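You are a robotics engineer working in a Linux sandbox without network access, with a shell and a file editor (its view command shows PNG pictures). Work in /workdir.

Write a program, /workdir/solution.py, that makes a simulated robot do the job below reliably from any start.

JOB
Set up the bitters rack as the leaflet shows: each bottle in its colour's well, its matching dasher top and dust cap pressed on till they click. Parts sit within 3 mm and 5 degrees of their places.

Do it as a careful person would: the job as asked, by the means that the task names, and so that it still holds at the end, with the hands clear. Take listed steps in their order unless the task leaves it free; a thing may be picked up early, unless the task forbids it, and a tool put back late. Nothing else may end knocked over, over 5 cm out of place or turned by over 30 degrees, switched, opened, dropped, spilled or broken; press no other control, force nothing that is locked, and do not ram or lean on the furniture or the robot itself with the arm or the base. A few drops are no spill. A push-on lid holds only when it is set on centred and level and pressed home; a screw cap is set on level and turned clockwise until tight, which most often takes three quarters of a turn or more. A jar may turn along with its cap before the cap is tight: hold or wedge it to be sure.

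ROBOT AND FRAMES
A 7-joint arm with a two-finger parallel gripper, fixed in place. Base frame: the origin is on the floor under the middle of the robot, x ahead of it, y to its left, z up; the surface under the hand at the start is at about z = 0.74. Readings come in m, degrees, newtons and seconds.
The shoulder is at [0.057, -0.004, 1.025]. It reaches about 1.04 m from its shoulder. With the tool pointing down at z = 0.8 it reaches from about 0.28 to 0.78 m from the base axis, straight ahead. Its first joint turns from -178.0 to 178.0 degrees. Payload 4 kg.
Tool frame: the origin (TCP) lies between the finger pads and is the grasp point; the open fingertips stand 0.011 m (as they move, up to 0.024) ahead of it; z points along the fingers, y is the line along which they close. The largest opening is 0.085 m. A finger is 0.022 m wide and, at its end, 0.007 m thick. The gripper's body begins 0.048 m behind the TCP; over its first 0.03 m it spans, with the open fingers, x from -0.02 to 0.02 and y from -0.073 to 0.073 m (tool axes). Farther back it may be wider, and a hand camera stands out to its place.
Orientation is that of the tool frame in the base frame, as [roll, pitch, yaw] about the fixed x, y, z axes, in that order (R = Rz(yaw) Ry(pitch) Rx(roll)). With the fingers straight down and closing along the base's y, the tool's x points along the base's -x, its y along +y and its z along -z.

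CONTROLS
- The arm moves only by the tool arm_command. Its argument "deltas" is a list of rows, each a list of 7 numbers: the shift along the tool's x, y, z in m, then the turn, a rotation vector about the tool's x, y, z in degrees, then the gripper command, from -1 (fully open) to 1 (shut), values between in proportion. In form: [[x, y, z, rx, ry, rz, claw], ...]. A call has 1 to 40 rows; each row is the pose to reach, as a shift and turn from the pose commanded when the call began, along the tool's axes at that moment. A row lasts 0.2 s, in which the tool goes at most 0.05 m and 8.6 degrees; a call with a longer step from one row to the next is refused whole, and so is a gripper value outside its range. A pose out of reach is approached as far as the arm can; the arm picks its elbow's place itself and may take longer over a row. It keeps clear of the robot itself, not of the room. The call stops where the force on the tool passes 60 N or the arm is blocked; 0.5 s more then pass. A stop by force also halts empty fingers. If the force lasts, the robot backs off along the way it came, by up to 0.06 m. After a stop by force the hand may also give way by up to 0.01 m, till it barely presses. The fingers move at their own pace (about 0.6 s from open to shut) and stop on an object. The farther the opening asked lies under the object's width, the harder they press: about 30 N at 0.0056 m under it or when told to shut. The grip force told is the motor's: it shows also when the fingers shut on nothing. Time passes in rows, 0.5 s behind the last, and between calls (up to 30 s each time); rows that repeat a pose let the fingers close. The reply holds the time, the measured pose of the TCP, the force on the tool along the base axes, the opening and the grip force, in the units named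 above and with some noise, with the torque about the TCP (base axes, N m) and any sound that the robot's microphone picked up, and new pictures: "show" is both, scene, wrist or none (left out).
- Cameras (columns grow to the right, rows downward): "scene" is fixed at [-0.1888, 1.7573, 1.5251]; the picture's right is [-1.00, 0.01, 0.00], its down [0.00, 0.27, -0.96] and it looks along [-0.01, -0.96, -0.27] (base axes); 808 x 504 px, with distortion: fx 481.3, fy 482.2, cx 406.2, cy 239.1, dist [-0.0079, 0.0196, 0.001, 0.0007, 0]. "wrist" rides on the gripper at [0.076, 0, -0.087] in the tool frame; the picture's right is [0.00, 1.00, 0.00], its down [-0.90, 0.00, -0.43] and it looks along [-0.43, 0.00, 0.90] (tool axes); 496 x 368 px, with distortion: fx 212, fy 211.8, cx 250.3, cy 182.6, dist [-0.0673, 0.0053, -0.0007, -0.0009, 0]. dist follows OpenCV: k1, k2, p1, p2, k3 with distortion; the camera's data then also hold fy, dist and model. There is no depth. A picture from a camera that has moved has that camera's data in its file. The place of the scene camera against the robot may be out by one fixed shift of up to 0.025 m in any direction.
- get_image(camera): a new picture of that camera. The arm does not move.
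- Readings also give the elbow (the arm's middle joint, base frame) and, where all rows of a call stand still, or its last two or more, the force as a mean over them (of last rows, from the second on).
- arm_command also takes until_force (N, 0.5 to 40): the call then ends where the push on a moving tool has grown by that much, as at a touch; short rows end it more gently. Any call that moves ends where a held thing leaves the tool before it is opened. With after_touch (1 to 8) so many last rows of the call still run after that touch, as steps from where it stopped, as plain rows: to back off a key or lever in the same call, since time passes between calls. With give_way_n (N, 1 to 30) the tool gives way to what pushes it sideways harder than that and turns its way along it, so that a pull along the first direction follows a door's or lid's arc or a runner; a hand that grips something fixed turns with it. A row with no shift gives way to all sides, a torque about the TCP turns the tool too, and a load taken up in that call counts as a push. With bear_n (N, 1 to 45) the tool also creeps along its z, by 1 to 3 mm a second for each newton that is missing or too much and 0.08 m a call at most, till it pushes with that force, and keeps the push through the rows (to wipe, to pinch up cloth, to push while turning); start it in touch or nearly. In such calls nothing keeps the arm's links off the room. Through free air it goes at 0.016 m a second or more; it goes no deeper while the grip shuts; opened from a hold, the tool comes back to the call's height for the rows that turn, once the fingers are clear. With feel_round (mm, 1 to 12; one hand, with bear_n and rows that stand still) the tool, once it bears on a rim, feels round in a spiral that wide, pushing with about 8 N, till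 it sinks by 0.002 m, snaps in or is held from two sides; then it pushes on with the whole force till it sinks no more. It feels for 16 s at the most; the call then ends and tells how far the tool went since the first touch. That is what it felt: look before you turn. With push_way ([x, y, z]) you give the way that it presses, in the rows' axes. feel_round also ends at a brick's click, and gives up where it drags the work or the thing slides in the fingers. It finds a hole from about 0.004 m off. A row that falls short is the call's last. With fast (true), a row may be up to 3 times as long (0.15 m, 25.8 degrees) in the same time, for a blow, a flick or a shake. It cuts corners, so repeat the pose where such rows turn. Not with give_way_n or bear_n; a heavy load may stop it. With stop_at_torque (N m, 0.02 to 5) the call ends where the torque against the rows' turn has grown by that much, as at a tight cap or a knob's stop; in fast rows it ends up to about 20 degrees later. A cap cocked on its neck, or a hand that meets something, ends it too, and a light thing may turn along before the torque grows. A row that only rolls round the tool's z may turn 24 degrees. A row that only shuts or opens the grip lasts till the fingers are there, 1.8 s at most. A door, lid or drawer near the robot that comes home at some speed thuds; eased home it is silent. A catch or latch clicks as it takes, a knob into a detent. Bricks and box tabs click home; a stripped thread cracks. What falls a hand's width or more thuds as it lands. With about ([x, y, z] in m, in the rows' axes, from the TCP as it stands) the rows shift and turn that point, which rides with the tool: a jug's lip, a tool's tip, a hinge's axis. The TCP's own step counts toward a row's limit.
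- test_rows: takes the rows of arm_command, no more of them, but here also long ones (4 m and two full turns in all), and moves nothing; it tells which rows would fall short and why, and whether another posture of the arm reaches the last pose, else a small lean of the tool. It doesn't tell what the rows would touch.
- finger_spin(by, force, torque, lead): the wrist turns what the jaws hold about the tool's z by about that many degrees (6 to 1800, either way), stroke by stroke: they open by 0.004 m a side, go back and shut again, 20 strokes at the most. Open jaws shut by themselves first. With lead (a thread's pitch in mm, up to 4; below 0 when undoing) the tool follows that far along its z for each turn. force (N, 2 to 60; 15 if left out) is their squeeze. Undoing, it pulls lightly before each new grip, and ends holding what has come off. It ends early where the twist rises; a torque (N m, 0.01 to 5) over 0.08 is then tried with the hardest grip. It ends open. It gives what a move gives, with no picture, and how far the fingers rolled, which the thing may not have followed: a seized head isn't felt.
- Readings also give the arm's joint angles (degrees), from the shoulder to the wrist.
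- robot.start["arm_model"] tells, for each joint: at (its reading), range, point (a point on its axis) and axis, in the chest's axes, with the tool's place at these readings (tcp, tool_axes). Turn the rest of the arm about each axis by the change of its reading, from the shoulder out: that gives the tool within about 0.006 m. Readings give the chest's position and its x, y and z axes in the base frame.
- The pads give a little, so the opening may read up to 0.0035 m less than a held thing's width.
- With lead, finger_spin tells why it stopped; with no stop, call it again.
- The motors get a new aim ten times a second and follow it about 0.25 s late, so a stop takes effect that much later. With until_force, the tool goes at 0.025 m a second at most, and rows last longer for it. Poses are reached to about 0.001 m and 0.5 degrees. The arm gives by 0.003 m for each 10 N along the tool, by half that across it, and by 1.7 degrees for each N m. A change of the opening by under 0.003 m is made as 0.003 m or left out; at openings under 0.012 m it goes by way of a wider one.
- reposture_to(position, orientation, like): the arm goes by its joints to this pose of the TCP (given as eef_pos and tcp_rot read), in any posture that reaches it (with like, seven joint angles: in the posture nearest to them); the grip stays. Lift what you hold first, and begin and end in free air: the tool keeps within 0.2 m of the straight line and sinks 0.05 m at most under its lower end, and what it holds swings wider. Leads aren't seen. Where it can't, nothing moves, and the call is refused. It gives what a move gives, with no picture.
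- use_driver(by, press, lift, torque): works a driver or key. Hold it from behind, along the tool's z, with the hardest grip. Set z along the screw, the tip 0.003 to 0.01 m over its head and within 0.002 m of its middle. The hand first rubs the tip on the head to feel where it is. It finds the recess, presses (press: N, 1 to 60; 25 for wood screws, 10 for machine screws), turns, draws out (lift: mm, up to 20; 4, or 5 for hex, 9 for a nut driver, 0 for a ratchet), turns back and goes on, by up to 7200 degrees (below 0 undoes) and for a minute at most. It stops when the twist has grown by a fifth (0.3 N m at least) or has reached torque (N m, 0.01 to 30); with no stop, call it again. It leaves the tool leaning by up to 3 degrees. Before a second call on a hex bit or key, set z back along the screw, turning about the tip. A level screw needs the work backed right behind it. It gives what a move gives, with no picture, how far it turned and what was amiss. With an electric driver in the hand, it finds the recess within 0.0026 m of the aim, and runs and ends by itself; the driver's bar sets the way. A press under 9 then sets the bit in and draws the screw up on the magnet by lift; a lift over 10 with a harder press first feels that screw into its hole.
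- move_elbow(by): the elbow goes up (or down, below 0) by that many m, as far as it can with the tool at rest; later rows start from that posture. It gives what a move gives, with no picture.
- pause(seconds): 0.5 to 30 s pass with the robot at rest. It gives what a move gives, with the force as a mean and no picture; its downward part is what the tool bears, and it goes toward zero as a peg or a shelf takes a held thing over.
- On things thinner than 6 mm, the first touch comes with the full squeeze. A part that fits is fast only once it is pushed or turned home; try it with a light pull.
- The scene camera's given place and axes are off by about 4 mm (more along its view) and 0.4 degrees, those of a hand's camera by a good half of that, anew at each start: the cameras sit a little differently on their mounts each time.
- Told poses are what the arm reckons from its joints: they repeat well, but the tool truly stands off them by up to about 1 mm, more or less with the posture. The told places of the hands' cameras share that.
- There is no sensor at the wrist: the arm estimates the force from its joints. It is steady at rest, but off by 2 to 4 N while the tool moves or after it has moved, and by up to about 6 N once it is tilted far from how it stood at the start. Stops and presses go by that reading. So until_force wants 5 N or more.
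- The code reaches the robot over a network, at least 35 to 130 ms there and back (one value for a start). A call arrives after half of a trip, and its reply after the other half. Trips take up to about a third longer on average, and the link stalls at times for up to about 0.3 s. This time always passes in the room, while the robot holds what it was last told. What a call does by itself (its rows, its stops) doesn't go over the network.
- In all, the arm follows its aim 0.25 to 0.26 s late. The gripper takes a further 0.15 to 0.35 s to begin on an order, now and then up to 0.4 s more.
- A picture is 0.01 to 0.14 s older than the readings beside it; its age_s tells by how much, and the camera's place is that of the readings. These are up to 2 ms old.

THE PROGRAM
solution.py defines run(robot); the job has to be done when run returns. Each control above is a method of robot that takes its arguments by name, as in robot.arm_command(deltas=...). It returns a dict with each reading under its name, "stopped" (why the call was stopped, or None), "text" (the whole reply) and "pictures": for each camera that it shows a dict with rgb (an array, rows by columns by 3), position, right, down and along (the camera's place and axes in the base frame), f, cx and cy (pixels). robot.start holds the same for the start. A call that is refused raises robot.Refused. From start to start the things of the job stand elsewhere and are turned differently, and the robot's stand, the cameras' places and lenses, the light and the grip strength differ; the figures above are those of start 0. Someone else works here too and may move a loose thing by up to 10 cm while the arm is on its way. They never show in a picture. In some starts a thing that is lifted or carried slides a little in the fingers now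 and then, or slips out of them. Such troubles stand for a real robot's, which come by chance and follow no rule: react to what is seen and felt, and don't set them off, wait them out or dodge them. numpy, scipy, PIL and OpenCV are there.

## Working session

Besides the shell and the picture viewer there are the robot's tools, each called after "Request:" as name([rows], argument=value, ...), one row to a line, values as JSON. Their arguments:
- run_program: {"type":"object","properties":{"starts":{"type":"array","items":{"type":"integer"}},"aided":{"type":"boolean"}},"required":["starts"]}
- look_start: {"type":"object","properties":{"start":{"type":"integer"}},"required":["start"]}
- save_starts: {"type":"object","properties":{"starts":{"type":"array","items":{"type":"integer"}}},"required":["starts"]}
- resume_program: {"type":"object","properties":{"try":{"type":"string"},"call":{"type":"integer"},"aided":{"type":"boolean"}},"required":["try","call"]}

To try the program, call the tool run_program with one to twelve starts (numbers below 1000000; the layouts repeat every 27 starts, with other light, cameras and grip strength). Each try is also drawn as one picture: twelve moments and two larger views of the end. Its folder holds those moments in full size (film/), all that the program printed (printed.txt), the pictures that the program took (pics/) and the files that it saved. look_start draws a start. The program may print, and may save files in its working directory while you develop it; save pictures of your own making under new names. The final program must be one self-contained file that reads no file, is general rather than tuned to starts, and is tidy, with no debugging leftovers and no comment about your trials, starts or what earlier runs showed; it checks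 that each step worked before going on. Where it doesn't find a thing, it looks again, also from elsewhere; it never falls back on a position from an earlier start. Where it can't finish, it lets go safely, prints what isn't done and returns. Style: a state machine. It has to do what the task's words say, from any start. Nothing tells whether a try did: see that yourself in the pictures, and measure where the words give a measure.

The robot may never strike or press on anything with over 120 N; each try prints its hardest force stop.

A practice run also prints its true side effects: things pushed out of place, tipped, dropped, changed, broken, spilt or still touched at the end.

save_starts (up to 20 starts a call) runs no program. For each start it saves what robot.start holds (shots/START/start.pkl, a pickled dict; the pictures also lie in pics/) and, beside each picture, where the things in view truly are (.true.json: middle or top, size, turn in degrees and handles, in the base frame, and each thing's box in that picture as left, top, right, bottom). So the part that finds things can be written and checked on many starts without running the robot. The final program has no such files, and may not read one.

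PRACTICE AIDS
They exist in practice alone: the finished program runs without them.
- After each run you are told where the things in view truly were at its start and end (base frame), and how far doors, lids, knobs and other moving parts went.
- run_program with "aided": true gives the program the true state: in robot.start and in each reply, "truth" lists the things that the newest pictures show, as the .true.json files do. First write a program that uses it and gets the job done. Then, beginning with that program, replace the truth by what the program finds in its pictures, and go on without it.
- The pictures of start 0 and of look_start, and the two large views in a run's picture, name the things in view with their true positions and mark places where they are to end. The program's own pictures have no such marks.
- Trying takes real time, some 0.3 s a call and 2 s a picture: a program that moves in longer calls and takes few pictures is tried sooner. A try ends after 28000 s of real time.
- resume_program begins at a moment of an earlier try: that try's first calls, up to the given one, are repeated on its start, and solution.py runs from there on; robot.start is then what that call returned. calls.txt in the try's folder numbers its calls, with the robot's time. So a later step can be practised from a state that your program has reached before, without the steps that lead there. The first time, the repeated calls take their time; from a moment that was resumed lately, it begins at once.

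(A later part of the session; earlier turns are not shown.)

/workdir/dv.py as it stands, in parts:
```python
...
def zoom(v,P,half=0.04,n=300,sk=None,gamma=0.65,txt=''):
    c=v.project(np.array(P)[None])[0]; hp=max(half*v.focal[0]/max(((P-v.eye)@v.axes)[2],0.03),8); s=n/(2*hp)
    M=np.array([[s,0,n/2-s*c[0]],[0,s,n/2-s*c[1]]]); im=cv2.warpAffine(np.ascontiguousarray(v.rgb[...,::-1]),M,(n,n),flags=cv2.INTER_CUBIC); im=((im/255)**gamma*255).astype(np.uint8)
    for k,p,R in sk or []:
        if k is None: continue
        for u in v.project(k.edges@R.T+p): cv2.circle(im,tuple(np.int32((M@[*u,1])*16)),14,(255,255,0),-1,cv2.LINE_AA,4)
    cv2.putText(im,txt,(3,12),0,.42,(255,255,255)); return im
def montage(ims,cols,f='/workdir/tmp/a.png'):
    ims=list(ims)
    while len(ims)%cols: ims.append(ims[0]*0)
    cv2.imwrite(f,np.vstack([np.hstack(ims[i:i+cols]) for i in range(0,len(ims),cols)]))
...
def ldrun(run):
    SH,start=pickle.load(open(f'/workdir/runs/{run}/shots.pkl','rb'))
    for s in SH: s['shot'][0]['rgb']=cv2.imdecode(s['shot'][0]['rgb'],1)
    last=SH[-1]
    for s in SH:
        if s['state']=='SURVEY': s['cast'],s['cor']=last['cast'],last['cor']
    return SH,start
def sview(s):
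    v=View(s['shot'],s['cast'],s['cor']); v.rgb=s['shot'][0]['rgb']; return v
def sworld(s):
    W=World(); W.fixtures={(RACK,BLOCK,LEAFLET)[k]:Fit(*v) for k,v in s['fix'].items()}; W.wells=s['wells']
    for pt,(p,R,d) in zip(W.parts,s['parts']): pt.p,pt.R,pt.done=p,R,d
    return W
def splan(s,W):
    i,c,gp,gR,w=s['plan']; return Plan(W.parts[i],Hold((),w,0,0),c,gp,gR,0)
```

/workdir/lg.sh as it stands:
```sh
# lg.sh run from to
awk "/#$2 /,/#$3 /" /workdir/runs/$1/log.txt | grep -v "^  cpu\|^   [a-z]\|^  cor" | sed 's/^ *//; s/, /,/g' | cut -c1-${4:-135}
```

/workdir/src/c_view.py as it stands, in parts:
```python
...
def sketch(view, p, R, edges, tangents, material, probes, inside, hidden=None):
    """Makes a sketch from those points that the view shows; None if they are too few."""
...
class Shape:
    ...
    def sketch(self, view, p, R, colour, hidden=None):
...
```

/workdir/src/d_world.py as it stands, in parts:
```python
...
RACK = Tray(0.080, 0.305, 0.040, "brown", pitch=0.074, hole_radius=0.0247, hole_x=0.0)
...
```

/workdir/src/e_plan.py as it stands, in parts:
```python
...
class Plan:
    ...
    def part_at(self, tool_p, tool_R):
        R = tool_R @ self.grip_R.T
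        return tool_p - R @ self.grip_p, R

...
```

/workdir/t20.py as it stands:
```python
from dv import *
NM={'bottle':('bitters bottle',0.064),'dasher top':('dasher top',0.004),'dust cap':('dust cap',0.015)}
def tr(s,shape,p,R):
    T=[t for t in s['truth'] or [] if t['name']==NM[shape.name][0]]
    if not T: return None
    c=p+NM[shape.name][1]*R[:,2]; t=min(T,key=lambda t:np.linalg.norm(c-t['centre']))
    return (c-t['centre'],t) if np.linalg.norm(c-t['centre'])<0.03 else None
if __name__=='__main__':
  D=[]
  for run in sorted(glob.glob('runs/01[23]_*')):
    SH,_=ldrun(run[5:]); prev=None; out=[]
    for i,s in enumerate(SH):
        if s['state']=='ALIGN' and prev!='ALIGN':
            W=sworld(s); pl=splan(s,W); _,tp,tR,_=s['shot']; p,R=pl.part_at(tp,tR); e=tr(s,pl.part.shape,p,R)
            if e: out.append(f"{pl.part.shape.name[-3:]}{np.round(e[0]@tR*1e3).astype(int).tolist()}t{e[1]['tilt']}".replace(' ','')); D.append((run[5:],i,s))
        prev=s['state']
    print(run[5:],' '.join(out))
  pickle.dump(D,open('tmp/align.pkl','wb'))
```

Request:
run_program(starts=[3,0,5,7,8,9,11,12,13,14,16,17], aided=true)

```text
start 3: the program ran to its end; ended at 707 s after 351 calls; force stops 0; side effects: none; picture: runs/017_start3/film.png
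truly, at the start (base frame, m): bitters bottle middle [0.631, 0.419, 0.804], turned -17.0 degrees; bitters bottle middle [0.583, 0.115, 0.804], turned -45.0 degrees; bitters bottle middle [0.472, 0.132, 0.804], turned 13.0 degrees; bitters bottle middle [0.818, 0.125, 0.804], turned -14.0 degrees; dasher top middle [0.43, -0.136, 0.756], turned -52.0 degrees; dasher top middle [0.609, -0.161, 0.753], turned 24.0 degrees; dust cap middle [0.606, -0.271, 0.777], turned -86.0 degrees
truly, at the end (base frame, m): bitters bottle middle [0.679, 0.071, 0.814], turned -63.0 degrees; bitters bottle middle [0.679, -0.003, 0.814], turned -45.0 degrees; bitters bottle middle [0.68, -0.077, 0.814], turned 14.0 degrees; bitters bottle middle [0.68, -0.151, 0.814], turned -59.0 degrees; dasher top middle [0.679, 0.071, 0.888], turned 134.0 degrees; dust cap middle [0.679, 0.071, 0.905], turned -54.0 degrees; dasher top middle [0.679, -0.003, 0.888], turned -115.0 degrees; dust cap middle [0.679, -0.003, 0.905], turned -73.0 degrees; dasher top middle [0.68, -0.077, 0.888], turned 61.0 degrees; dust cap middle [0.68, -0.077, 0.905], turned -75.0 degrees; dasher top middle [0.68, -0.151, 0.888], turned -165.0 degrees; dust cap middle [0.68, -0.15, 0.906], turned -89.0 degrees
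The rack is set up.
cpu 192 aside green dasher top; refused@135; thud@162; CARRY>RECOVER@162; lose yellow dasher top in RECOVER; CHOOSE>SEARCH@164; APPROACH>CHOOSE@170; APPROACH>CHOOSE@226

start 0: the program ran to its end; ended at 675 s after 345 calls; force stops 0; side effects: none; picture: runs/017_start0/film.png
truly, at the start (base frame, m): bitters bottle middle [0.711, 0.316, 0.804], turned 166.0 degrees; bitters bottle middle [0.582, 0.14, 0.804], turned -46.0 degrees; bitters bottle middle [0.605, 0.244, 0.804], turned -120.0 degrees; bitters bottle middle [0.488, -0.022, 0.804], turned 160.0 degrees; dasher top middle [0.464, -0.331, 0.756], turned 44.0 degrees; dust cap middle [0.581, -0.313, 0.777], turned -95.0 degrees; dasher top middle [0.486, -0.267, 0.753], turned 5.0 degrees; dust cap middle [0.576, -0.361, 0.777], turned -95.0 degrees; dasher top middle [0.751, -0.214, 0.753], turned -175.0 degrees; dust cap middle [0.572, -0.409, 0.777], turned -95.0 degrees; dasher top middle [0.549, -0.133, 0.753], turned 113.0 degrees; dust cap middle [0.585, -0.265, 0.777], turned -95.0 degrees; drying block middle [0.609, -0.34, 0.756], turned -95.0 degrees
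truly, at the end (base frame, m): bitters bottle middle [0.68, 0.07, 0.814], turned 166.0 degrees; bitters bottle middle [0.681, -0.003, 0.814], turned -45.0 degrees; bitters bottle middle [0.679, -0.076, 0.814], turned 176.0 degrees; bitters bottle middle [0.679, -0.151, 0.814], turned 161.0 degrees; dasher top middle [0.68, 0.07, 0.888], turned 110.0 degrees; dust cap middle [0.68, 0.07, 0.905], turned -96.0 degrees; dasher top middle [0.681, -0.003, 0.888], turned 35.0 degrees; dust cap middle [0.681, -0.003, 0.905], turned -94.0 degrees; dasher top middle [0.679, -0.076, 0.888], turned -161.0 degrees; dust cap middle [0.679, -0.076, 0.905], turned -91.0 degrees; dasher top middle [0.679, -0.151, 0.888], turned 162.0 degrees; dust cap middle [0.679, -0.151, 0.905], turned -105.0 degrees; drying block middle [0.609, -0.34, 0.756], turned -95.0 degrees
The rack is set up.
cpu 188 thud@142; CARRY>RECOVER@142; lose green dasher top in RECOVER; CHOOSE>SEARCH@144; aside purple dasher top

start 5: the program ran to its end; ended at 571 s after 316 calls; force stops 0; side effects: none; picture: runs/017_start5/film.png
truly, at the start (base frame, m): bitters bottle middle [0.859, 0.202, 0.804], turned 48.0 degrees; bitters bottle middle [0.68, 0.409, 0.804], turned 48.0 degrees; bitters bottle middle [0.536, 0.09, 0.804], turned -55.0 degrees; bitters bottle middle [0.549, 0.168, 0.804], turned 85.0 degrees; dasher top middle [0.743, -0.181, 0.756], turned 168.0 degrees; dust cap middle [0.59, -0.276, 0.777], turned -90.0 degrees; dasher top middle [0.508, -0.152, 0.753], turned 95.0 degrees; dust cap middle [0.59, -0.324, 0.777], turned -90.0 degrees; dasher top middle [0.495, -0.23, 0.753], turned -126.0 degrees; dust cap middle [0.59, -0.228, 0.777], turned -90.0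 degrees
truly, at the end (base frame, m): bitters bottle middle [0.68, 0.12, 0.814], turned 62.0 degrees; bitters bottle middle [0.68, 0.047, 0.814], turned -13.0 degrees; bitters bottle middle [0.679, -0.027, 0.814], turned -55.0 degrees; bitters bottle middle [0.679, -0.101, 0.814], turned 85.0 degrees; dasher top middle [0.68, 0.12, 0.888], turned 152.0 degrees; dust cap middle [0.68, 0.12, 0.905], turned -90.0 degrees; dasher top middle [0.68, 0.047, 0.888], turned 121.0 degrees; dust cap middle [0.68, 0.047, 0.905], turned -90.0 degrees; dasher top middle [0.679, -0.027, 0.888], turned -164.0 degrees; dust cap middle [0.679, -0.027, 0.905], turned -75.0 degrees; dasher top middle [0.679, -0.101, 0.888], turned -104.0 degrees; dust cap middle [0.679, -0.101, 0.905], turned -92.0 degrees; drying block middle [0.62, -0.3, 0.756], turned -90.0 degrees; leaflet middle [0.893, -0.282, 0.873], turned -91.0 degrees
The rack is set up.
cpu 160

start 7: the program ran to its end; ended at 620 s after 325 calls; force stops 0; side effects: none; picture: runs/017_start7/film.png
truly, at the start (base frame, m): bitters bottle middle [0.581, 0.084, 0.804], turned -101.0 degrees; bitters bottle middle [0.583, 0.195, 0.804], turned -167.0 degrees; bitters bottle middle [0.401, -0.152, 0.804], turned -18.0 degrees; bitters bottle middle [0.379, -0.057, 0.804], turned 163.0 degrees; dasher top middle [0.745, -0.077, 0.756], turned -95.0 degrees; dust cap middle [0.576, -0.463, 0.777], turned -101.0 degrees; dasher top middle [0.509, -0.333, 0.753], turned 20.0 degrees; dust cap middle [0.567, -0.51, 0.777], turned -101.0 degrees; dasher top middle [0.652, -0.351, 0.753], turned 44.0 degrees; dust cap middle [0.558, -0.557, 0.777], turned -101.0 degrees; dasher top middle [0.346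, -0.539, 0.753], turned -171.0 degrees; dust cap middle [0.585, -0.415, 0.777], turned -101.0 degrees
truly, at the end (base frame, m): bitters bottle middle [0.629, -0.029, 0.814], turned -107.0 degrees; bitters bottle middle [0.63, -0.104, 0.814], turned 134.0 degrees; bitters bottle middle [0.63, -0.177, 0.814], turned -17.0 degrees; bitters bottle middle [0.63, -0.251, 0.814], turned 104.0 degrees; dasher top middle [0.629, -0.029, 0.888], turned -117.0 degrees; dust cap middle [0.629, -0.029, 0.905], turned -86.0 degrees; dasher top middle [0.63, -0.104, 0.888], turned -166.0 degrees; dust cap middle [0.63, -0.104, 0.905], turned -40.0 degrees; dasher top middle [0.63, -0.177, 0.888], turned -165.0 degrees; dust cap middle [0.63, -0.177, 0.905], turned -40.0 degrees; dasher top middle [0.63, -0.251, 0.888], turned -118.0 degrees; dust cap middle [0.63, -0.251, 0.905], turned -112.0 degrees
The rack is set up.
cpu 173 CARRY>RECOVER@36; lose orange bottle in RECOVER; CHOOSE>SEARCH@38

start 8: the program ran to its end; ended at 633 s after 307 calls; force stops 0; side effects: none; picture: runs/017_start8/film.png
truly, at the start (base frame, m): bitters bottle middle [0.78, 0.13, 0.804], turned 57.0 degrees; bitters bottle middle [0.499, 0.455, 0.804], turned -167.0 degrees; bitters bottle middle [0.532, 0.153, 0.804], turned -2.0 degrees; bitters bottle middle [0.708, 0.286, 0.804], turned 171.0 degrees; dasher top middle [0.569, 0.0, 0.755], turned -86.0 degrees; dust cap middle [0.479, -0.202, 0.777], turned -103.0 degrees; dasher top middle [0.41, 0.022, 0.753], turned -33.0 degrees; dust cap middle [0.469, -0.249, 0.777], turned -103.0 degrees; dasher top middle [0.621, -0.124, 0.753], turned -140.0 degrees; dust cap middle [0.458, -0.295, 0.777], turned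 -103.0 degrees; dasher top middle [0.634, -0.344, 0.753], turned 55.0 degrees; dust cap middle [0.49, -0.155, 0.777], turned -103.0 degrees; drying block middle [0.503, -0.232, 0.756], turned -103.0 degrees
truly, at the end (base frame, m): bitters bottle middle [0.63, 0.171, 0.814], turned 41.0 degrees; bitters bottle middle [0.631, 0.097, 0.814], turned -166.0 degrees; bitters bottle middle [0.631, 0.023, 0.814], turned -2.0 degrees; bitters bottle middle [0.631, -0.051, 0.814], turned 172.0 degrees; dasher top middle [0.574, 0.008, 0.755], turned -100.0 degrees; dust cap middle [0.479, -0.202, 0.777], turned -103.0 degrees; dasher top middle [0.631, 0.097, 0.888], turned 149.0 degrees; dust cap middle [0.631, 0.097, 0.905], turned -103.0 degrees; dasher top middle [0.631, 0.023, 0.888], turned 150.0 degrees; dust cap middle [0.631, 0.023, 0.905], turned -88.0 degrees; dasher top middle [0.631, -0.051, 0.888], turned -149.0 degrees; dust cap middle [0.631, -0.051, 0.906], turned -103.0 degrees; drying block middle [0.503, -0.232, 0.756], turned -103.0 degrees; leaflet middle [0.804, -0.256, 0.873], turned -91.0 degrees
Not done: orange dasher top, orange dust cap
cpu 201 aside orange dasher top; GRASP>RECOVER@35; lose orange dasher top in RECOVER; CHOOSE>SEARCH@37; INSERT>ALIGN@75; INSERT>ALIGN@80; INSERT>SET_DOWN@85; CHOOSE>CHOOSE@231

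start 9: the program ran to its end; ended at 602 s after 308 calls; force stops 0; side effects: none; picture: runs/017_start9/film.png
truly, at the start (base frame, m): bitters bottle middle [0.465, 0.163, 0.804], turned -32.0 degrees; bitters bottle middle [0.855, 0.395, 0.804], turned 103.0 degrees; bitters bottle middle [0.674, 0.273, 0.804], turned -76.0 degrees; bitters bottle middle [0.746, 0.163, 0.804], turned 164.0 degrees; dasher top middle [0.679, -0.45, 0.756], turned 5.0 degrees; dust cap middle [0.534, -0.21, 0.777], turned -70.0 degrees; dasher top middle [0.572, 0.154, 0.753], turned -163.0 degrees; dust cap middle [0.55, -0.255, 0.777], turned -70.0 degrees; dasher top middle [0.5, -0.008, 0.753], turned -155.0 degrees; dasher top middle [0.727, -0.195, 0.753], turned 60.0 degrees; dust cap middle [0.518, -0.165, 0.777], turned -70.0 degrees
truly, at the end (base frame, m): bitters bottle middle [0.681, 0.121, 0.814], turned -32.0 degrees; bitters bottle middle [0.68, 0.048, 0.814], turned 58.0 degrees; bitters bottle middle [0.68, -0.027, 0.814], turned -122.0 degrees; bitters bottle middle [0.679, -0.101, 0.814], turned 134.0 degrees; dasher top middle [0.681, 0.121, 0.888], turned 90.0 degrees; dust cap middle [0.681, 0.121, 0.905], turned -72.0 degrees; dasher top middle [0.68, 0.048, 0.888], turned 179.0 degrees; dust cap middle [0.681, 0.048, 0.906], turned -71.0 degrees; dasher top middle [0.68, -0.027, 0.888], turned -151.0 degrees; dust cap middle [0.68, -0.027, 0.905], turned -57.0 degrees; dasher top middle [0.679, -0.101, 0.888], turned -164.0 degrees; dust cap middle [0.679, -0.101, 0.905], turned -71.0 degrees; drying block middle [0.57, -0.222, 0.756], turned -70.0 degrees
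The rack is set up.
cpu 167

start 11: the program ran to its end; ended at 717 s after 379 calls; force stops 0; side effects: none; picture: runs/017_start11/film.png
truly, at the start (base frame, m): bitters bottle middle [0.825, 0.226, 0.804], turned -153.0 degrees; bitters bottle middle [0.566, 0.099, 0.804], turned 99.0 degrees; bitters bottle middle [0.637, 0.342, 0.804], turned -1.0 degrees; bitters bottle middle [0.387, 0.316, 0.804], turned 8.0 degrees; dasher top middle [0.575, -0.397, 0.756], turned -136.0 degrees; dust cap middle [0.575, -0.191, 0.777], turned -106.0 degrees; dasher top middle [0.455, -0.02, 0.753], turned -36.0 degrees; dust cap middle [0.562, -0.237, 0.777], turned -106.0 degrees; dasher top middle [0.54, -0.03, 0.753], turned -131.0 degrees; dust cap middle [0.549, -0.283, 0.777], turned -106.0 degrees; dasher top middle [0.465, -0.313, 0.753], turned 52.0 degrees; dust cap middle [0.588, -0.144, 0.777], turned -106.0 degrees; drying block middle [0.598, -0.222, 0.756], turned -106.0 degrees
truly, at the end (base frame, m): bitters bottle middle [0.629, 0.172, 0.814], turned 177.0 degrees; bitters bottle middle [0.629, 0.097, 0.814], turned 100.0 degrees; bitters bottle middle [0.629, 0.023, 0.814], turned -1.0 degrees; bitters bottle middle [0.631, -0.051, 0.814], turned 25.0 degrees; dasher top middle [0.629, 0.172, 0.888], turned 158.0 degrees; dust cap middle [0.629, 0.172, 0.906], turned -106.0 degrees; dasher top middle [0.629, 0.097, 0.888], turned -149.0 degrees; dust cap middle [0.629, 0.097, 0.905], turned -91.0 degrees; dasher top middle [0.629, 0.023, 0.888], turned -149.0 degrees; dust cap middle [0.629, 0.023, 0.905], turned -111.0 degrees; dasher top middle [0.631, -0.051, 0.888], turned 176.0 degrees; dust cap middle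 [0.631, -0.051, 0.905], turned -106.0 degrees; drying block middle [0.598, -0.222, 0.756], turned -106.0 degrees
The rack is set up.
cpu 211 INSERT>ALIGN@83; INSERT>ALIGN@88; INSERT>SET_DOWN@93; lose purple dasher top in APPROACH; APPROACH>CHOOSE@175; CHOOSE>SEARCH@175; refused@189; refused@191; refused@191; aside yellow dasher top

start 12: the program ran to its end; ended at 610 s after 328 calls; force stops 0; side effects: none; picture: runs/017_start12/film.png
truly, at the start (base frame, m): bitters bottle middle [0.539, -0.022, 0.804], turned 177.0 degrees; bitters bottle middle [0.546, 0.313, 0.804], turned -98.0 degrees; bitters bottle middle [0.848, 0.195, 0.804], turned 41.0 degrees; bitters bottle middle [0.557, 0.085, 0.804], turned -19.0 degrees; dasher top middle [0.704, -0.329, 0.756], turned -93.0 degrees; dust cap middle [0.566, -0.312, 0.777], turned -89.0 degrees; dasher top middle [0.414, -0.375, 0.753], turned -65.0 degrees; dust cap middle [0.566, -0.36, 0.777], turned -89.0 degrees; dasher top middle [0.72, -0.228, 0.755], turned -68.0 degrees; dust cap middle [0.567, -0.408, 0.777], turned -89.0 degrees; dasher top middle [0.403, -0.115, 0.753], turned 12.0 degrees; dust cap middle [0.565, -0.264, 0.777], turned -89.0 degrees
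truly, at the end (base frame, m): bitters bottle middle [0.679, 0.071, 0.814], turned 177.0 degrees; bitters bottle middle [0.68, -0.003, 0.814], turned -98.0 degrees; bitters bottle middle [0.679, -0.077, 0.814], turned 41.0 degrees; bitters bottle middle [0.679, -0.151, 0.814], turned -18.0 degrees; dasher top middle [0.679, 0.071, 0.888], turned -73.0 degrees; dust cap middle [0.679, 0.071, 0.905], turned -92.0 degrees; dasher top middle [0.68, -0.003, 0.888], turned -164.0 degrees; dust cap middle [0.68, -0.003, 0.905], turned -90.0 degrees; dasher top middle [0.679, -0.077, 0.888], turned -138.0 degrees; dust cap middle [0.679, -0.077, 0.905], turned -75.0 degrees; dasher top middle [0.679, -0.151, 0.888], turned -133.0 degrees; dust cap middle [0.679, -0.151, 0.905], turned -93.0 degrees; drying block middle [0.596, -0.335, 0.756], turned -89.0 degrees
The rack is set up.
cpu 163 refused@174; refused@205; refused@206

start 13: the program ran to its end; ended at 598 s after 321 calls; force stops 0; side effects: none; picture: runs/017_start13/film.png
truly, at the start (base frame, m): bitters bottle middle [0.658, 0.323, 0.804], turned -78.0 degrees; bitters bottle middle [0.848, 0.34, 0.804], turned 58.0 degrees; bitters bottle middle [0.714, 0.038, 0.804], turned -169.0 degrees; bitters bottle middle [0.592, 0.497, 0.804], turned -165.0 degrees; dasher top middle [0.656, -0.308, 0.756], turned 105.0 degrees; dust cap middle [0.452, -0.199, 0.777], turned -113.0 degrees; dasher top middle [0.512, -0.477, 0.753], turned 110.0 degrees; dust cap middle [0.433, -0.244, 0.777], turned -113.0 degrees; dust cap middle [0.414, -0.288, 0.777], turned -113.0 degrees; dasher top middle [0.424, -0.383, 0.753], turned 161.0 degrees; dust cap middle [0.47, -0.155, 0.777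], turned -113.0 degrees; drying block middle [0.47, -0.233, 0.756], turned -113.0 degrees
truly, at the end (base frame, m): bitters bottle middle [0.631, 0.121, 0.814], turned -78.0 degrees; bitters bottle middle [0.631, 0.047, 0.814], turned 57.0 degrees; bitters bottle middle [0.629, -0.027, 0.814], turned -168.0 degrees; bitters bottle middle [0.629, -0.101, 0.814], turned 105.0 degrees; dasher top middle [0.631, 0.121, 0.888], turned 105.0 degrees; dust cap middle [0.631, 0.121, 0.905], turned -102.0 degrees; dasher top middle [0.631, 0.047, 0.888], turned 166.0 degrees; dust cap middle [0.631, 0.047, 0.905], turned -99.0 degrees; dasher top middle [0.629, -0.027, 0.888], turned 180.0 degrees; dust cap middle [0.629, -0.027, 0.905], turned -113.0 degrees; dasher top middle [0.629, -0.101, 0.888], turned -103.0 degrees; dust cap middle [0.629, -0.101, 0.905], turned -118.0 degrees; drying block middle [0.47, -0.233, 0.756], turned -113.0 degrees
The rack is set up.
cpu 156

start 14: the program ran to its end; ended at 578 s after 313 calls; force stops 0; side effects: none; picture: runs/017_start14/film.png
truly, at the start (base frame, m): bitters bottle middle [0.462, 0.114, 0.804], turned 72.0 degrees; bitters bottle middle [0.446, -0.046, 0.804], turned 104.0 degrees; bitters bottle middle [0.661, 0.216, 0.804], turned -108.0 degrees; bitters bottle middle [0.511, 0.225, 0.804], turned -91.0 degrees; dasher top middle [0.515, -0.197, 0.756], turned -3.0 degrees; dust cap middle [0.551, -0.36, 0.777], turned -91.0 degrees; dasher top middle [0.378, -0.506, 0.753], turned -137.0 degrees; dust cap middle [0.55, -0.408, 0.777], turned -91.0 degrees; dasher top middle [0.43, -0.358, 0.753], turned 131.0 degrees; dust cap middle [0.549, -0.456, 0.777], turned -91.0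 degrees; dasher top middle [0.463, -0.533, 0.753], turned -139.0 degrees; dust cap middle [0.552, -0.312, 0.777], turned -91.0 degrees; drying block middle [0.58, -0.384, 0.756], turned -91.0 degrees
truly, at the end (base frame, m): bitters bottle middle [0.631, 0.021, 0.814], turned 74.0 degrees; bitters bottle middle [0.631, -0.053, 0.814], turned 104.0 degrees; bitters bottle middle [0.629, -0.127, 0.814], turned -108.0 degrees; bitters bottle middle [0.631, -0.202, 0.814], turned -91.0 degrees; dasher top middle [0.631, 0.021, 0.888], turned 106.0 degrees; dust cap middle [0.631, 0.021, 0.905], turned -113.0 degrees; dasher top middle [0.631, -0.053, 0.888], turned -149.0 degrees; dust cap middle [0.631, -0.053, 0.905], turned -90.0 degrees; dasher top middle [0.629, -0.127, 0.888], turned -165.0 degrees; dust cap middle [0.629, -0.127, 0.905], turned -78.0 degrees; dasher top middle [0.631, -0.202, 0.888], turned -133.0 degrees; dust cap middle [0.631, -0.202, 0.905], turned -92.0 degrees
The rack is set up.
cpu 158 refused@168

start 16: the program ran to its end; ended at 600 s after 312 calls; force stops 0; side effects: none; picture: runs/017_start16/film.png
truly, at the start (base frame, m): bitters bottle middle [0.49, 0.077, 0.804], turned 158.0 degrees; bitters bottle middle [0.431, 0.348, 0.804], turned 127.0 degrees; bitters bottle middle [0.631, 0.195, 0.804], turned -12.0 degrees; bitters bottle middle [0.712, 0.275, 0.804], turned 141.0 degrees; dasher top middle [0.505, -0.148, 0.756], turned -55.0 degrees; dust cap middle [0.558, -0.344, 0.777], turned -92.0 degrees; dasher top middle [0.426, -0.237, 0.753], turned -146.0 degrees; dust cap middle [0.556, -0.392, 0.777], turned -92.0 degrees; dasher top middle [0.691, -0.401, 0.753], turned 121.0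 degrees; dust cap middle [0.554, -0.44, 0.777], turned -92.0 degrees; dasher top middle [0.405, -0.375, 0.753], turned -178.0 degrees; dust cap middle [0.56, -0.296, 0.777], turned -92.0 degrees; drying block middle [0.587, -0.369, 0.756], turned -92.0 degrees
truly, at the end (base frame, m): bitters bottle middle [0.631, 0.022, 0.814], turned 158.0 degrees; bitters bottle middle [0.63, -0.054, 0.814], turned 38.0 degrees; bitters bottle middle [0.629, -0.127, 0.814], turned -12.0 degrees; bitters bottle middle [0.629, -0.201, 0.814], turned 66.0 degrees; dasher top middle [0.631, 0.022, 0.888], turned -117.0 degrees; dust cap middle [0.631, 0.022, 0.905], turned -93.0 degrees; dasher top middle [0.63, -0.054, 0.888], turned -149.0 degrees; dust cap middle [0.63, -0.054, 0.906], turned -92.0 degrees; dasher top middle [0.629, -0.127, 0.888], turned -180.0 degrees; dust cap middle [0.629, -0.127, 0.905], turned -92.0 degrees; dasher top middle [0.629, -0.201, 0.888], turned -97.0 degrees; dust cap middle [0.63, -0.201, 0.906], turned -92.0 degrees; drying block middle [0.587, -0.369, 0.756], turned -92.0 degrees
The rack is set up.
cpu 170 lose purple dasher top in APPROACH; APPROACH>CHOOSE@135; CHOOSE>SEARCH@135; refused@148

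start 17: the program ran to its end; ended at 799 s after 420 calls; force stops 0; side effects: none; picture: runs/017_start17/film.png
truly, at the start (base frame, m): bitters bottle middle [0.591, 0.021, 0.804], turned -50.0 degrees; bitters bottle middle [0.591, 0.493, 0.804], turned -135.0 degrees; bitters bottle middle [0.588, 0.405, 0.804], turned -47.0 degrees; bitters bottle middle [0.586, 0.234, 0.804], turned -16.0 degrees; dasher top middle [0.471, 0.061, 0.756], turned -67.0 degrees; dust cap middle [0.652, -0.244, 0.777], turned -87.0 degrees; dust cap middle [0.655, -0.292, 0.777], turned -87.0 degrees; dasher top middle [0.539, -0.182, 0.753], turned 123.0 degrees; dust cap middle [0.658, -0.339, 0.777], turned -87.0 degrees; dasher top middle [0.49, -0.288, 0.753], turned -97.0 degrees; dust cap middle [0.65, -0.196, 0.777], turned -87.0 degrees; drying block middle [0.684, -0.266, 0.756], turned -87.0 degrees; leaflet middle [0.876, -0.269, 0.873], turned -89.0 degrees
truly, at the end (base frame, m): bitters bottle middle [0.68, 0.171, 0.814], turned -50.0 degrees; bitters bottle middle [0.649, 0.451, 0.764], turned -124.0 degrees; bitters bottle middle [0.68, 0.024, 0.814], turned -47.0 degrees; bitters bottle middle [0.68, -0.051, 0.814], turned -61.0 degrees; dasher top middle [0.68, 0.171, 0.888], turned -94.0 degrees; dust cap middle [0.68, 0.171, 0.905], turned -88.0 degrees; dasher top middle [0.441, 0.276, 0.753], turned -175.0 degrees; dust cap middle [0.655, -0.292, 0.777], turned -87.0 degrees; dasher top middle [0.68, 0.024, 0.888], turned 143.0 degrees; dust cap middle [0.681, 0.024, 0.906], turned -72.0 degrees; dasher top middle [0.68, -0.051, 0.888], turned -154.0 degrees; dust cap middle [0.68, -0.051, 0.905], turned -87.0 degrees
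Not done: green bottle, green dasher top, green dust cap
cpu 175 aside green dasher top; CARRY>RECOVER@114; lose green bottle in RECOVER; CHOOSE>SEARCH@116; INSERT>ALIGN@137; INSERT>ALIGN@142; INSERT>SET_DOWN@147; APPROACH>CHOOSE@163; INSERT>ALIGN@185; INSERT>ALIGN@190; INSERT>SET_DOWN@195; APPROACH>CHOOSE@211; INSERT>ALIGN@231; INSERT>ALIGN@236; INSERT>SET_DOWN@241; APPROACH>CHOOSE@257; APPROACH>CHOOSE@264; refused@303
```

```bash
cd /workdir && for r in runs/017_*; do echo -n "$r "; grep -c snap $r/log.txt; done | tr '\n' ' '; echo; awk '/^(INSERT|PRESS) .*cap/,/^VERIFY/' runs/017_start16/log.txt | grep -v cpu | cut -c1-150 | sed 's/q\[.*\] //' | head -48
```

```text
runs/017_start0 8 runs/017_start11 8 runs/017_start12 8 runs/017_start13 8 runs/017_start14 8 runs/017_start16 8 runs/017_start17 6 runs/017_start3 8 runs/017_start5 8 runs/017_start7 8 runs/017_start8 6 runs/017_start9 8 
INSERT purple dust cap
    #233 t477.9 p[0.6291, -0.1999, 0.9546] w0.0156 F[-1.0, 0.7, -1.0]  
    #234 t480.4 p[0.6299, -0.2004, 0.9243] w0.0156 F[-1.1, 0.8, -0.9] STOP:9: the force on the tool changed by 
RELEASE purple dust cap
    #235 t481.8 p[0.6296, -0.2002, 0.9241] w0.0405 F[-2.1, 2.1, 0.0]  {'heard': 'snap'}
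VERIFY purple dust cap
INSERT yellow dust cap
    #252 t510.1 p[0.6288, -0.1269, 0.9546] w0.0156 F[-1.2, -0.3, -1.0]  
    #253 t512.5 p[0.6291, -0.1271, 0.9242] w0.0156 F[-1.3, 0.1, -1.1] STOP:9: the force on the tool changed by 
RELEASE yellow dust cap
    #254 t513.8 p[0.629, -0.1271, 0.9241] w0.0408 F[-0.9, 0.0, -2.0]  
PRESS yellow dust cap
    #255 t515.2 p[0.6288, -0.1267, 0.9565] w0.0405 F[-1.3, 0.2, -1.6]  
    #256 t516.6 p[0.6288, -0.1268, 0.9565] w0.0 F[-1.3, 0.3, -1.8]  
    #257 t518.7 p[0.6299, -0.1268, 0.9441] w0.0 F[-3.6, 1.0, -0.3] STOP:8: the force on the tool changed by {'heard': 's
    #258 t519.9 p[0.6274, -0.1266, 0.9558] w0.0 F[-1.3, 0.3, 0.0]  
    #259 t521.3 p[0.6275, -0.1266, 0.9557] w0.0399 F[-1.2, 0.4, -0.1]  
VERIFY yellow dust cap
INSERT green dust cap
    #276 t547.4 p[0.6295, -0.0532, 0.9545] w0.0156 F[-0.6, 1.3, -1.2]  
    #277 t549.7 p[0.6303, -0.0532, 0.9246] w0.0156 F[-1.4, 1.1, 0.8] STOP:9: the force on the tool changed by 
RELEASE green dust cap
    #278 t550.9 p[0.6303, -0.0532, 0.9245] w0.0408 F[-1.0, 1.2, 0.1]  {'heard': 'snap'}
VERIFY green dust cap
INSERT orange dust cap
    #295 t577.9 p[0.6304, 0.0222, 0.9544] w0.016 F[-1.9, 1.4, -0.4]  
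    #296 t580.4 p[0.6311, 0.0225, 0.9246] w0.016 F[-2.3, 0.8, 0.2] STOP:10: the force on the tool changed b 
RELEASE orange dust cap
    #297 t581.6 p[0.6311, 0.0225, 0.9245] w0.0399 F[-1.9, 0.8, -0.6]  
PRESS orange dust cap
    #298 t583.0 p[0.6302, 0.0219, 0.9565] w0.0399 F[-1.0, 1.0, -0.4]  
    #299 t584.2 p[0.6302, 0.0219, 0.9566] w0.0 F[-0.9, 0.8, -0.5]  
    #300 t586.4 p[0.6315, 0.0216, 0.944] w0.0 F[-1.6, -0.9, 1.2] STOP:8: the force on the tool changed by {'heard': 'snap'
    #301 t587.6 p[0.6296, 0.0229, 0.9561] w0.0 F[-1.3, 0.7, -1.2]  
    #302 t589.0 p[0.6295, 0.0229, 0.9557] w0.0399 F[-1.0, 0.5, -1.2]  
VERIFY orange dust cap
```

```bash
cd /workdir && sh lg.sh 017_start8 70 81 | sed 's/ F\[.*\] q/ q/'; echo;  sh lg.sh 017_start11 78 89 | sed 's/ F\[.*\] q/ q/'
```

```text
#70 t159.6 p[0.6306,0.0966,1.0311] w0.0235 q[10,39,1,53,-1,88,-9]  
ALIGN green bottle
#71 t161.6 p[0.6309,0.0969,0.9275] w0.0235 q[10,42,1,67,-1,71,-9]  
#72 t162.5 p[0.631,0.0968,0.9278] w0.0235 q[10,42,1,67,-1,71,-9]  
shot 20
fit bottle d[1.8,0.2,-0.2] a0.5 e0.47 m0.71 err[1.2,0.9,-0.4] tilt 0.5/0
fit bottle d[3.8,-0.1,5.9] a0.5 e0.49 m0.57 err[2.1,0.7,5.7] tilt 0.5/0
grip True err[-0.7,0.8,-2.8] tilt 0.0/0
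fit tray d[0.6,1.7,0.0] a0.0 e0.60 m0.77 
INSERT green bottle
#73 t164.3 p[0.63,0.0981,0.9192] w0.0235 q[10,42,1,68,-1,70,-9]  
#74 t166.1 p[0.6303,0.0978,0.9037] w0.0235 q[10,43,1,69,-1,68,-9] STOP:6: the force on the tool changed by 
#75 t167.3 p[0.6304,0.0981,0.9203] w0.0235 q[10,42,1,68,-1,70,-9]  
ALIGN green bottle
#76 t168.4 p[0.6239,0.0993,0.9233] w0.0235 q[10,41,1,69,-1,70,-9]  
#77 t169.2 p[0.6241,0.0991,0.9232] w0.0235 q[10,41,1,69,-1,70,-9]  
shot 21
fit bottle d[-3.2,-0.1,1.3] a0.3 e0.52 m0.60 err[1.9,0.1,5.8] tilt 0.3/0
fit bottle d[-3.2,-0.1,1.4] a0.3 e0.52 m0.60 err[1.9,0.1,5.9] tilt 0.3/0
grip True err[4.6,0.1,8.8] tilt 0.0/0
fit tray d[-0.4,-0.3,0.0] a0.0 e0.61 m0.80 
INSERT green bottle
#78 t171.1 p[0.6248,0.0991,0.9072] w0.0235 q[10,42,1,70,-1,68,-9]  
#79 t173.4 p[0.6263,0.0983,0.8783] w0.0235 q[11,44,1,73,0,63,-10] STOP:9: the force on the tool changed by 
#80 t175.1 p[0.6252,0.0984,0.9092] w0.0235 q[10,42,1,70,0,68,-9]  
ALIGN green bottle
#81 t176.1 p[0.6244,0.0979,0.9193] w0.0235 q[10,41,1,70,0,69,-9]  

#78 t161.1 p[0.6311,-0.0514,1.0315] w0.0241 q[-4,38,2,54,-1,88,6]  
ALIGN purple bottle
#79 t163.1 p[0.631,-0.0516,0.9283] w0.0241 q[-5,41,1,68,-1,71,6]  
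#80 t163.8 p[0.631,-0.0516,0.9284] w0.0241 q[-5,41,1,68,-1,71,6]  
shot 22
fit bottle d[3.1,0.3,-0.8] a0.4 e0.45 m0.67 err[1.8,-0.4,-0.8] tilt 0.4/0
fit bottle d[4.7,0.1,4.0] a1.6 e0.48 m0.60 err[2.2,-0.6,4.0] tilt 1.6/0
grip True err[-0.4,-0.5,-2.6] tilt 0.0/0
fit tray d[-0.2,0.5,0.0] a0.0 e0.56 m0.65 
INSERT purple bottle
#81 t165.4 p[0.63,-0.0506,0.9193] w0.0241 q[-4,42,1,69,-1,69,6]  
#82 t167.1 p[0.6295,-0.051,0.9023] w0.0241 q[-4,42,1,71,-1,67,6] STOP:6: the force on the tool changed by 
#83 t168.3 p[0.6306,-0.0513,0.9223] w0.0241 q[-4,41,1,69,-1,70,6]  
ALIGN purple bottle
#84 t169.2 p[0.6218,-0.0504,0.9219] w0.0241 q[-4,40,1,71,-1,69,6]  
#85 t169.9 p[0.6219,-0.0504,0.9217] w0.0241 q[-5,40,1,71,-1,69,6]  
shot 23
fit bottle d[-4.5,-0.3,-0.3] a0.5 e0.48 m0.64 err[2.1,-0.5,6.2] tilt 0.5/0
fit bottle d[-4.4,-0.3,-0.8] a0.7 e0.48 m0.63 err[2.0,-0.5,5.6] tilt 0.7/0
grip True err[6.0,-0.4,10.6] tilt 0.0/0
fit tray d[-0.4,-0.1,0.0] a0.0 e0.57 m0.70 
INSERT purple bottle
#86 t171.7 p[0.6233,-0.0506,0.908] w0.0241 q[-5,41,1,72,-1,67,6]  
#87 t172.8 p[0.6229,-0.0509,0.9076] w0.0241 q[-5,41,1,72,-1,67,6] STOP:3: the force on the tool changed by 
#88 t173.9 p[0.6231,-0.051,0.9178] w0.0241 q[-5,40,1,71,-1,68,6]  
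ALIGN purple bottle
#89 t174.8 p[0.6231,-0.051,0.9179] w0.0241 q[-5,41,1,71,-1,68,6]  
```

```bash
cd /workdir && cat > t28.py <<'EOF'
from t20 import *
ims=[]
for run,i,half in [('017_start8',20,0.05),('017_start11',22,0.05),('017_start17',None,0.09)]:
    SH,_=ldrun(run)
    if i is None: i=[k for k,s in enumerate(SH) if s['state']=='ALIGN' and s['n']>120][0]; print(i)
    s=SH[i]; v=sview(s); W=sworld(s); pl=splan(s,W); pt=pl.part; p,R=pl.part_at(v.tool_p,v.tool_R); rk=W.fixtures[RACK]
    ims.append(zoom(v,p+R[:,2]*0.075,half,460,[(pt.shape.sketch(v,p,R,pt.colour),p,R),(RACK.sketch(v,rk.p,rk.R,'brown'),rk.p,rk.R)],txt=run,gamma=.5))
montage(ims,3)
EOF
python3 t28.py; sh lg.sh 017_start17 110 143 170| sed 's/ F\[.*\] q/ q/'; sh lg.sh 017_start8 27 39 170| sed 's/ F\[.*\] q/ q/'
```

```text
31
#110 t225.6 p[0.589,0.4909,0.9] w0.0485 q[42,58,-1,40,1,72,2]  
#111 t227.8 p[0.5889,0.4908,0.8697] w0.0485 q[42,59,-1,43,1,68,2]  
#112 t229.5 p[0.589,0.4908,0.87] w0.0243 q[42,59,-1,43,1,68,2]  
CARRY green bottle
#113 t230.7 p[0.589,0.4907,0.9095] w0.0243 q[42,58,-1,38,1,74,2]  
#114 t232.0 p[0.5782,0.4812,0.9829] w0.0 q[42,54,-1,33,1,83,2] STOP:4: the held thing left the tool; th 
RECOVER green bottle
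#115 t233.4 p[0.578,0.4813,0.9829] w0.0477 q[42,54,-1,33,1,83,2]  
LOSE green bottle [0.578,0.481,0.983]
#116 t235.5 p[0.578,0.4813,0.9828] w0.0477 q[42,54,-1,33,1,83,2]  
CHOOSE 
SEARCH 
#117 t236.8 p[0.578,0.4813,0.9829] w0.0851 q[42,54,-1,33,1,83,2]  
#118 t237.7 p[0.578,0.4813,0.9828] w0.0851 q[42,54,-1,33,1,83,2]  
shot 28
CHOOSE 
plan green bottle cost 5.6 beta 80 w 0.0468 open 0.071 spot None
APPROACH green bottle
#119 t240.7 p[0.578,0.4813,0.9829] w0.0712 q[42,54,-1,33,1,83,2]  
#120 t244.6 p[0.6535,0.4306,0.9446] w0.0712 q[30,62,2,25,-17,85,-60]  
#121 t245.6 p[0.6533,0.4308,0.9447] w0.0712 q[30,62,2,25,-17,85,-60]  
#122 t246.4 p[0.6533,0.4308,0.9447] w0.0712 q[30,62,2,25,-17,85,-60]  
shot 29
observe True d[-0.7,-0.3,0.0] a0.3 err[0.4,0.1,-0.6] tilt 90.0/90
#123 t249.3 p[0.6648,0.4389,0.8117] w0.0712 q[30,69,1,34,-18,70,-56]  
#124 t250.1 p[0.6649,0.4388,0.8121] w0.0712 q[30,69,1,34,-18,70,-56]  
shot 30
observe True d[-1.2,1.1,0.0] a0.6 err[-1.2,0.7,-0.6] tilt 90.0/90
GRASP green bottle
#125 t252.3 p[0.6633,0.4389,0.8025] w0.0712 q[30,69,1,36,-18,68,-55]  
#126 t254.4 p[0.6632,0.4389,0.7718] w0.0712 q[30,71,0,37,-18,65,-54]  
#127 t256.1 p[0.6634,0.439,0.7724] w0.0467 q[30,71,0,37,-18,65,-55]  
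CARRY green bottle
#128 t257.3 p[0.6629,0.4383,0.8122] w0.0467 q[30,68,1,35,-18,69,-56]  
#129 t259.1 p[0.6547,0.4343,0.9354] w0.0467 q[30,62,1,26,-17,84,-60]  
#130 t263.6 p[0.6349,0.2648,1.0142] w0.0467 q[22,22,-1,103,-14,10,-32]  
#131 t268.6 p[0.6705,0.0977,0.9718] w0.0467 q[18,42,1,131,-18,-73,1]  
#132 t269.6 p[0.6707,0.0978,0.9723] w0.0467 q[18,42,1,131,-18,-73,1]  
ALIGN green bottle
#133 t271.6 p[0.6712,0.0981,0.8688] w0.0467 q[19,60,2,128,-17,-87,-4]  
#134 t272.4 p[0.6711,0.0981,0.8691] w0.0467 q[19,60,2,128,-17,-87,-4]  
shot 31
fit bottle d[-1.0,-0.5,1.8] a0.6 e0.48 m0.87 err[-1.1,-0.0,0.3] tilt 0.4/1
fit bottle d[-4.9,-0.8,3.3] a2.5 e0.50 m0.82 err[-2.9,0.1,1.8] tilt 2.3/1
grip True err[-0.4,0.0,-0.7] tilt 0.2/1
fit tray d[0.0,0.0,0.0] a0.0 e0.00 m0.00 
INSERT green bottle
#135 t273.8 p[0.6704,0.0982,0.8571] w0.0467 q[18,62,1,127,-17,-89,-4]  
#136 t275.5 p[0.6707,0.0981,0.8436] w0.0467 q[18,64,1,126,-17,-90,-4] STOP:5: the force on the tool changed by 
#137 t276.7 p[0.6703,0.0981,0.8595] w0.0467 q[18,62,1,127,-17,-89,-4]  
ALIGN green bottle
#138 t277.6 p[0.6747,0.098,0.8639] w0.0467 q[18,61,1,127,-17,-87,-3]  
#139 t278.4 p[0.6746,0.098,0.8636] w0.0467 q[18,61,1,127,-17,-87,-3]  
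shot 32
fit bottle d[2.2,-0.5,-1.0] a0.6 e0.50 m0.86 err[-3.4,-0.2,4.0] tilt 0.8/1
fit bottle d[1.2,-0.6,-1.6] a0.6 e0.50 m0.85 err[-3.4,-0.2,3.4] tilt 0.8/1
grip True err[-4.6,-0.1,5.0] tilt 0.3/1
fit tray d[0.0,0.0,0.0] a0.0 e0.00 m0.00 
INSERT green bottle
#140 t279.9 p[0.6736,0.098,0.8518] w0.0467 q[18,63,1,126,-17,-89,-4]  
#141 t281.2 p[0.6731,0.0979,0.8458] w0.0467 q[18,64,1,126,-17,-89,-4] STOP:4: the force on the tool changed by 
#142 t282.4 p[0.6741,0.098,0.856] w0.0467 q[18,62,1,127,-17,-88,-4]  
ALIGN green bottle
#143 t283.4 p[0.6738,0.0977,0.8665] w0.0467 q[18,60,1,127,-17,-87,-3]  
#27 t74.8 p[0.3524,-0.2261,1.0296] w0.0772 q[-3,0,36,111,0,56,1]  
#28 t77.5 p[0.5644,0.0014,0.9094] w0.0772 q[-1,38,0,79,-2,69,-5]  
#29 t78.5 p[0.5643,0.0011,0.9096] w0.0772 q[-1,38,0,79,-2,69,-5]  
#30 t79.3 p[0.5643,0.0011,0.9095] w0.0772 q[-1,38,0,79,-2,69,-5]  
shot 11
observe True d[-0.1,-1.0,0.0] a0.5 err[-0.3,0.0,0.9] tilt 66.0/67
#31 t83.4 p[0.5649,0.0004,0.8052] w0.0772 q[-1,46,0,85,-2,55,-4]  
#32 t84.2 p[0.5649,0.0004,0.8052] w0.0772 q[-1,46,0,85,-2,55,-4]  
shot 12
observe True d[0.1,0.3,0.0] a1.1 err[-0.1,0.3,0.9] tilt 66.0/67
GRASP orange dasher top
#33 t86.9 p[0.5651,0.0001,0.7951] w0.0772 q[-1,47,0,86,-3,54,-4]  
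#34 t89.1 p[0.5651,0.0003,0.7657] w0.0772 q[-1,49,0,86,-3,50,-4]  
#35 t90.8 p[0.5634,0.0005,0.7655] w0.0317 q[-1,49,0,87,-3,50,-4]  
RECOVER orange dasher top
#36 t92.4 p[0.5647,0.0007,0.7653] w0.0777 q[-1,49,0,87,-3,50,-4]  
LOSE orange dasher top [0.565,0.001,0.765]
#37 t94.5 p[0.5647,0.0007,0.7654] w0.0777 q[-1,49,0,87,-3,50,-4]  
CHOOSE 
SEARCH 
#38 t96.6 p[0.5655,-0.0003,0.9095] w0.0777 q[-1,38,1,79,-2,70,-5]  
#39 t97.8 p[0.5656,-0.0002,0.9093] w0.0851 q[-1,38,1,79,-2,70,-5]  
```

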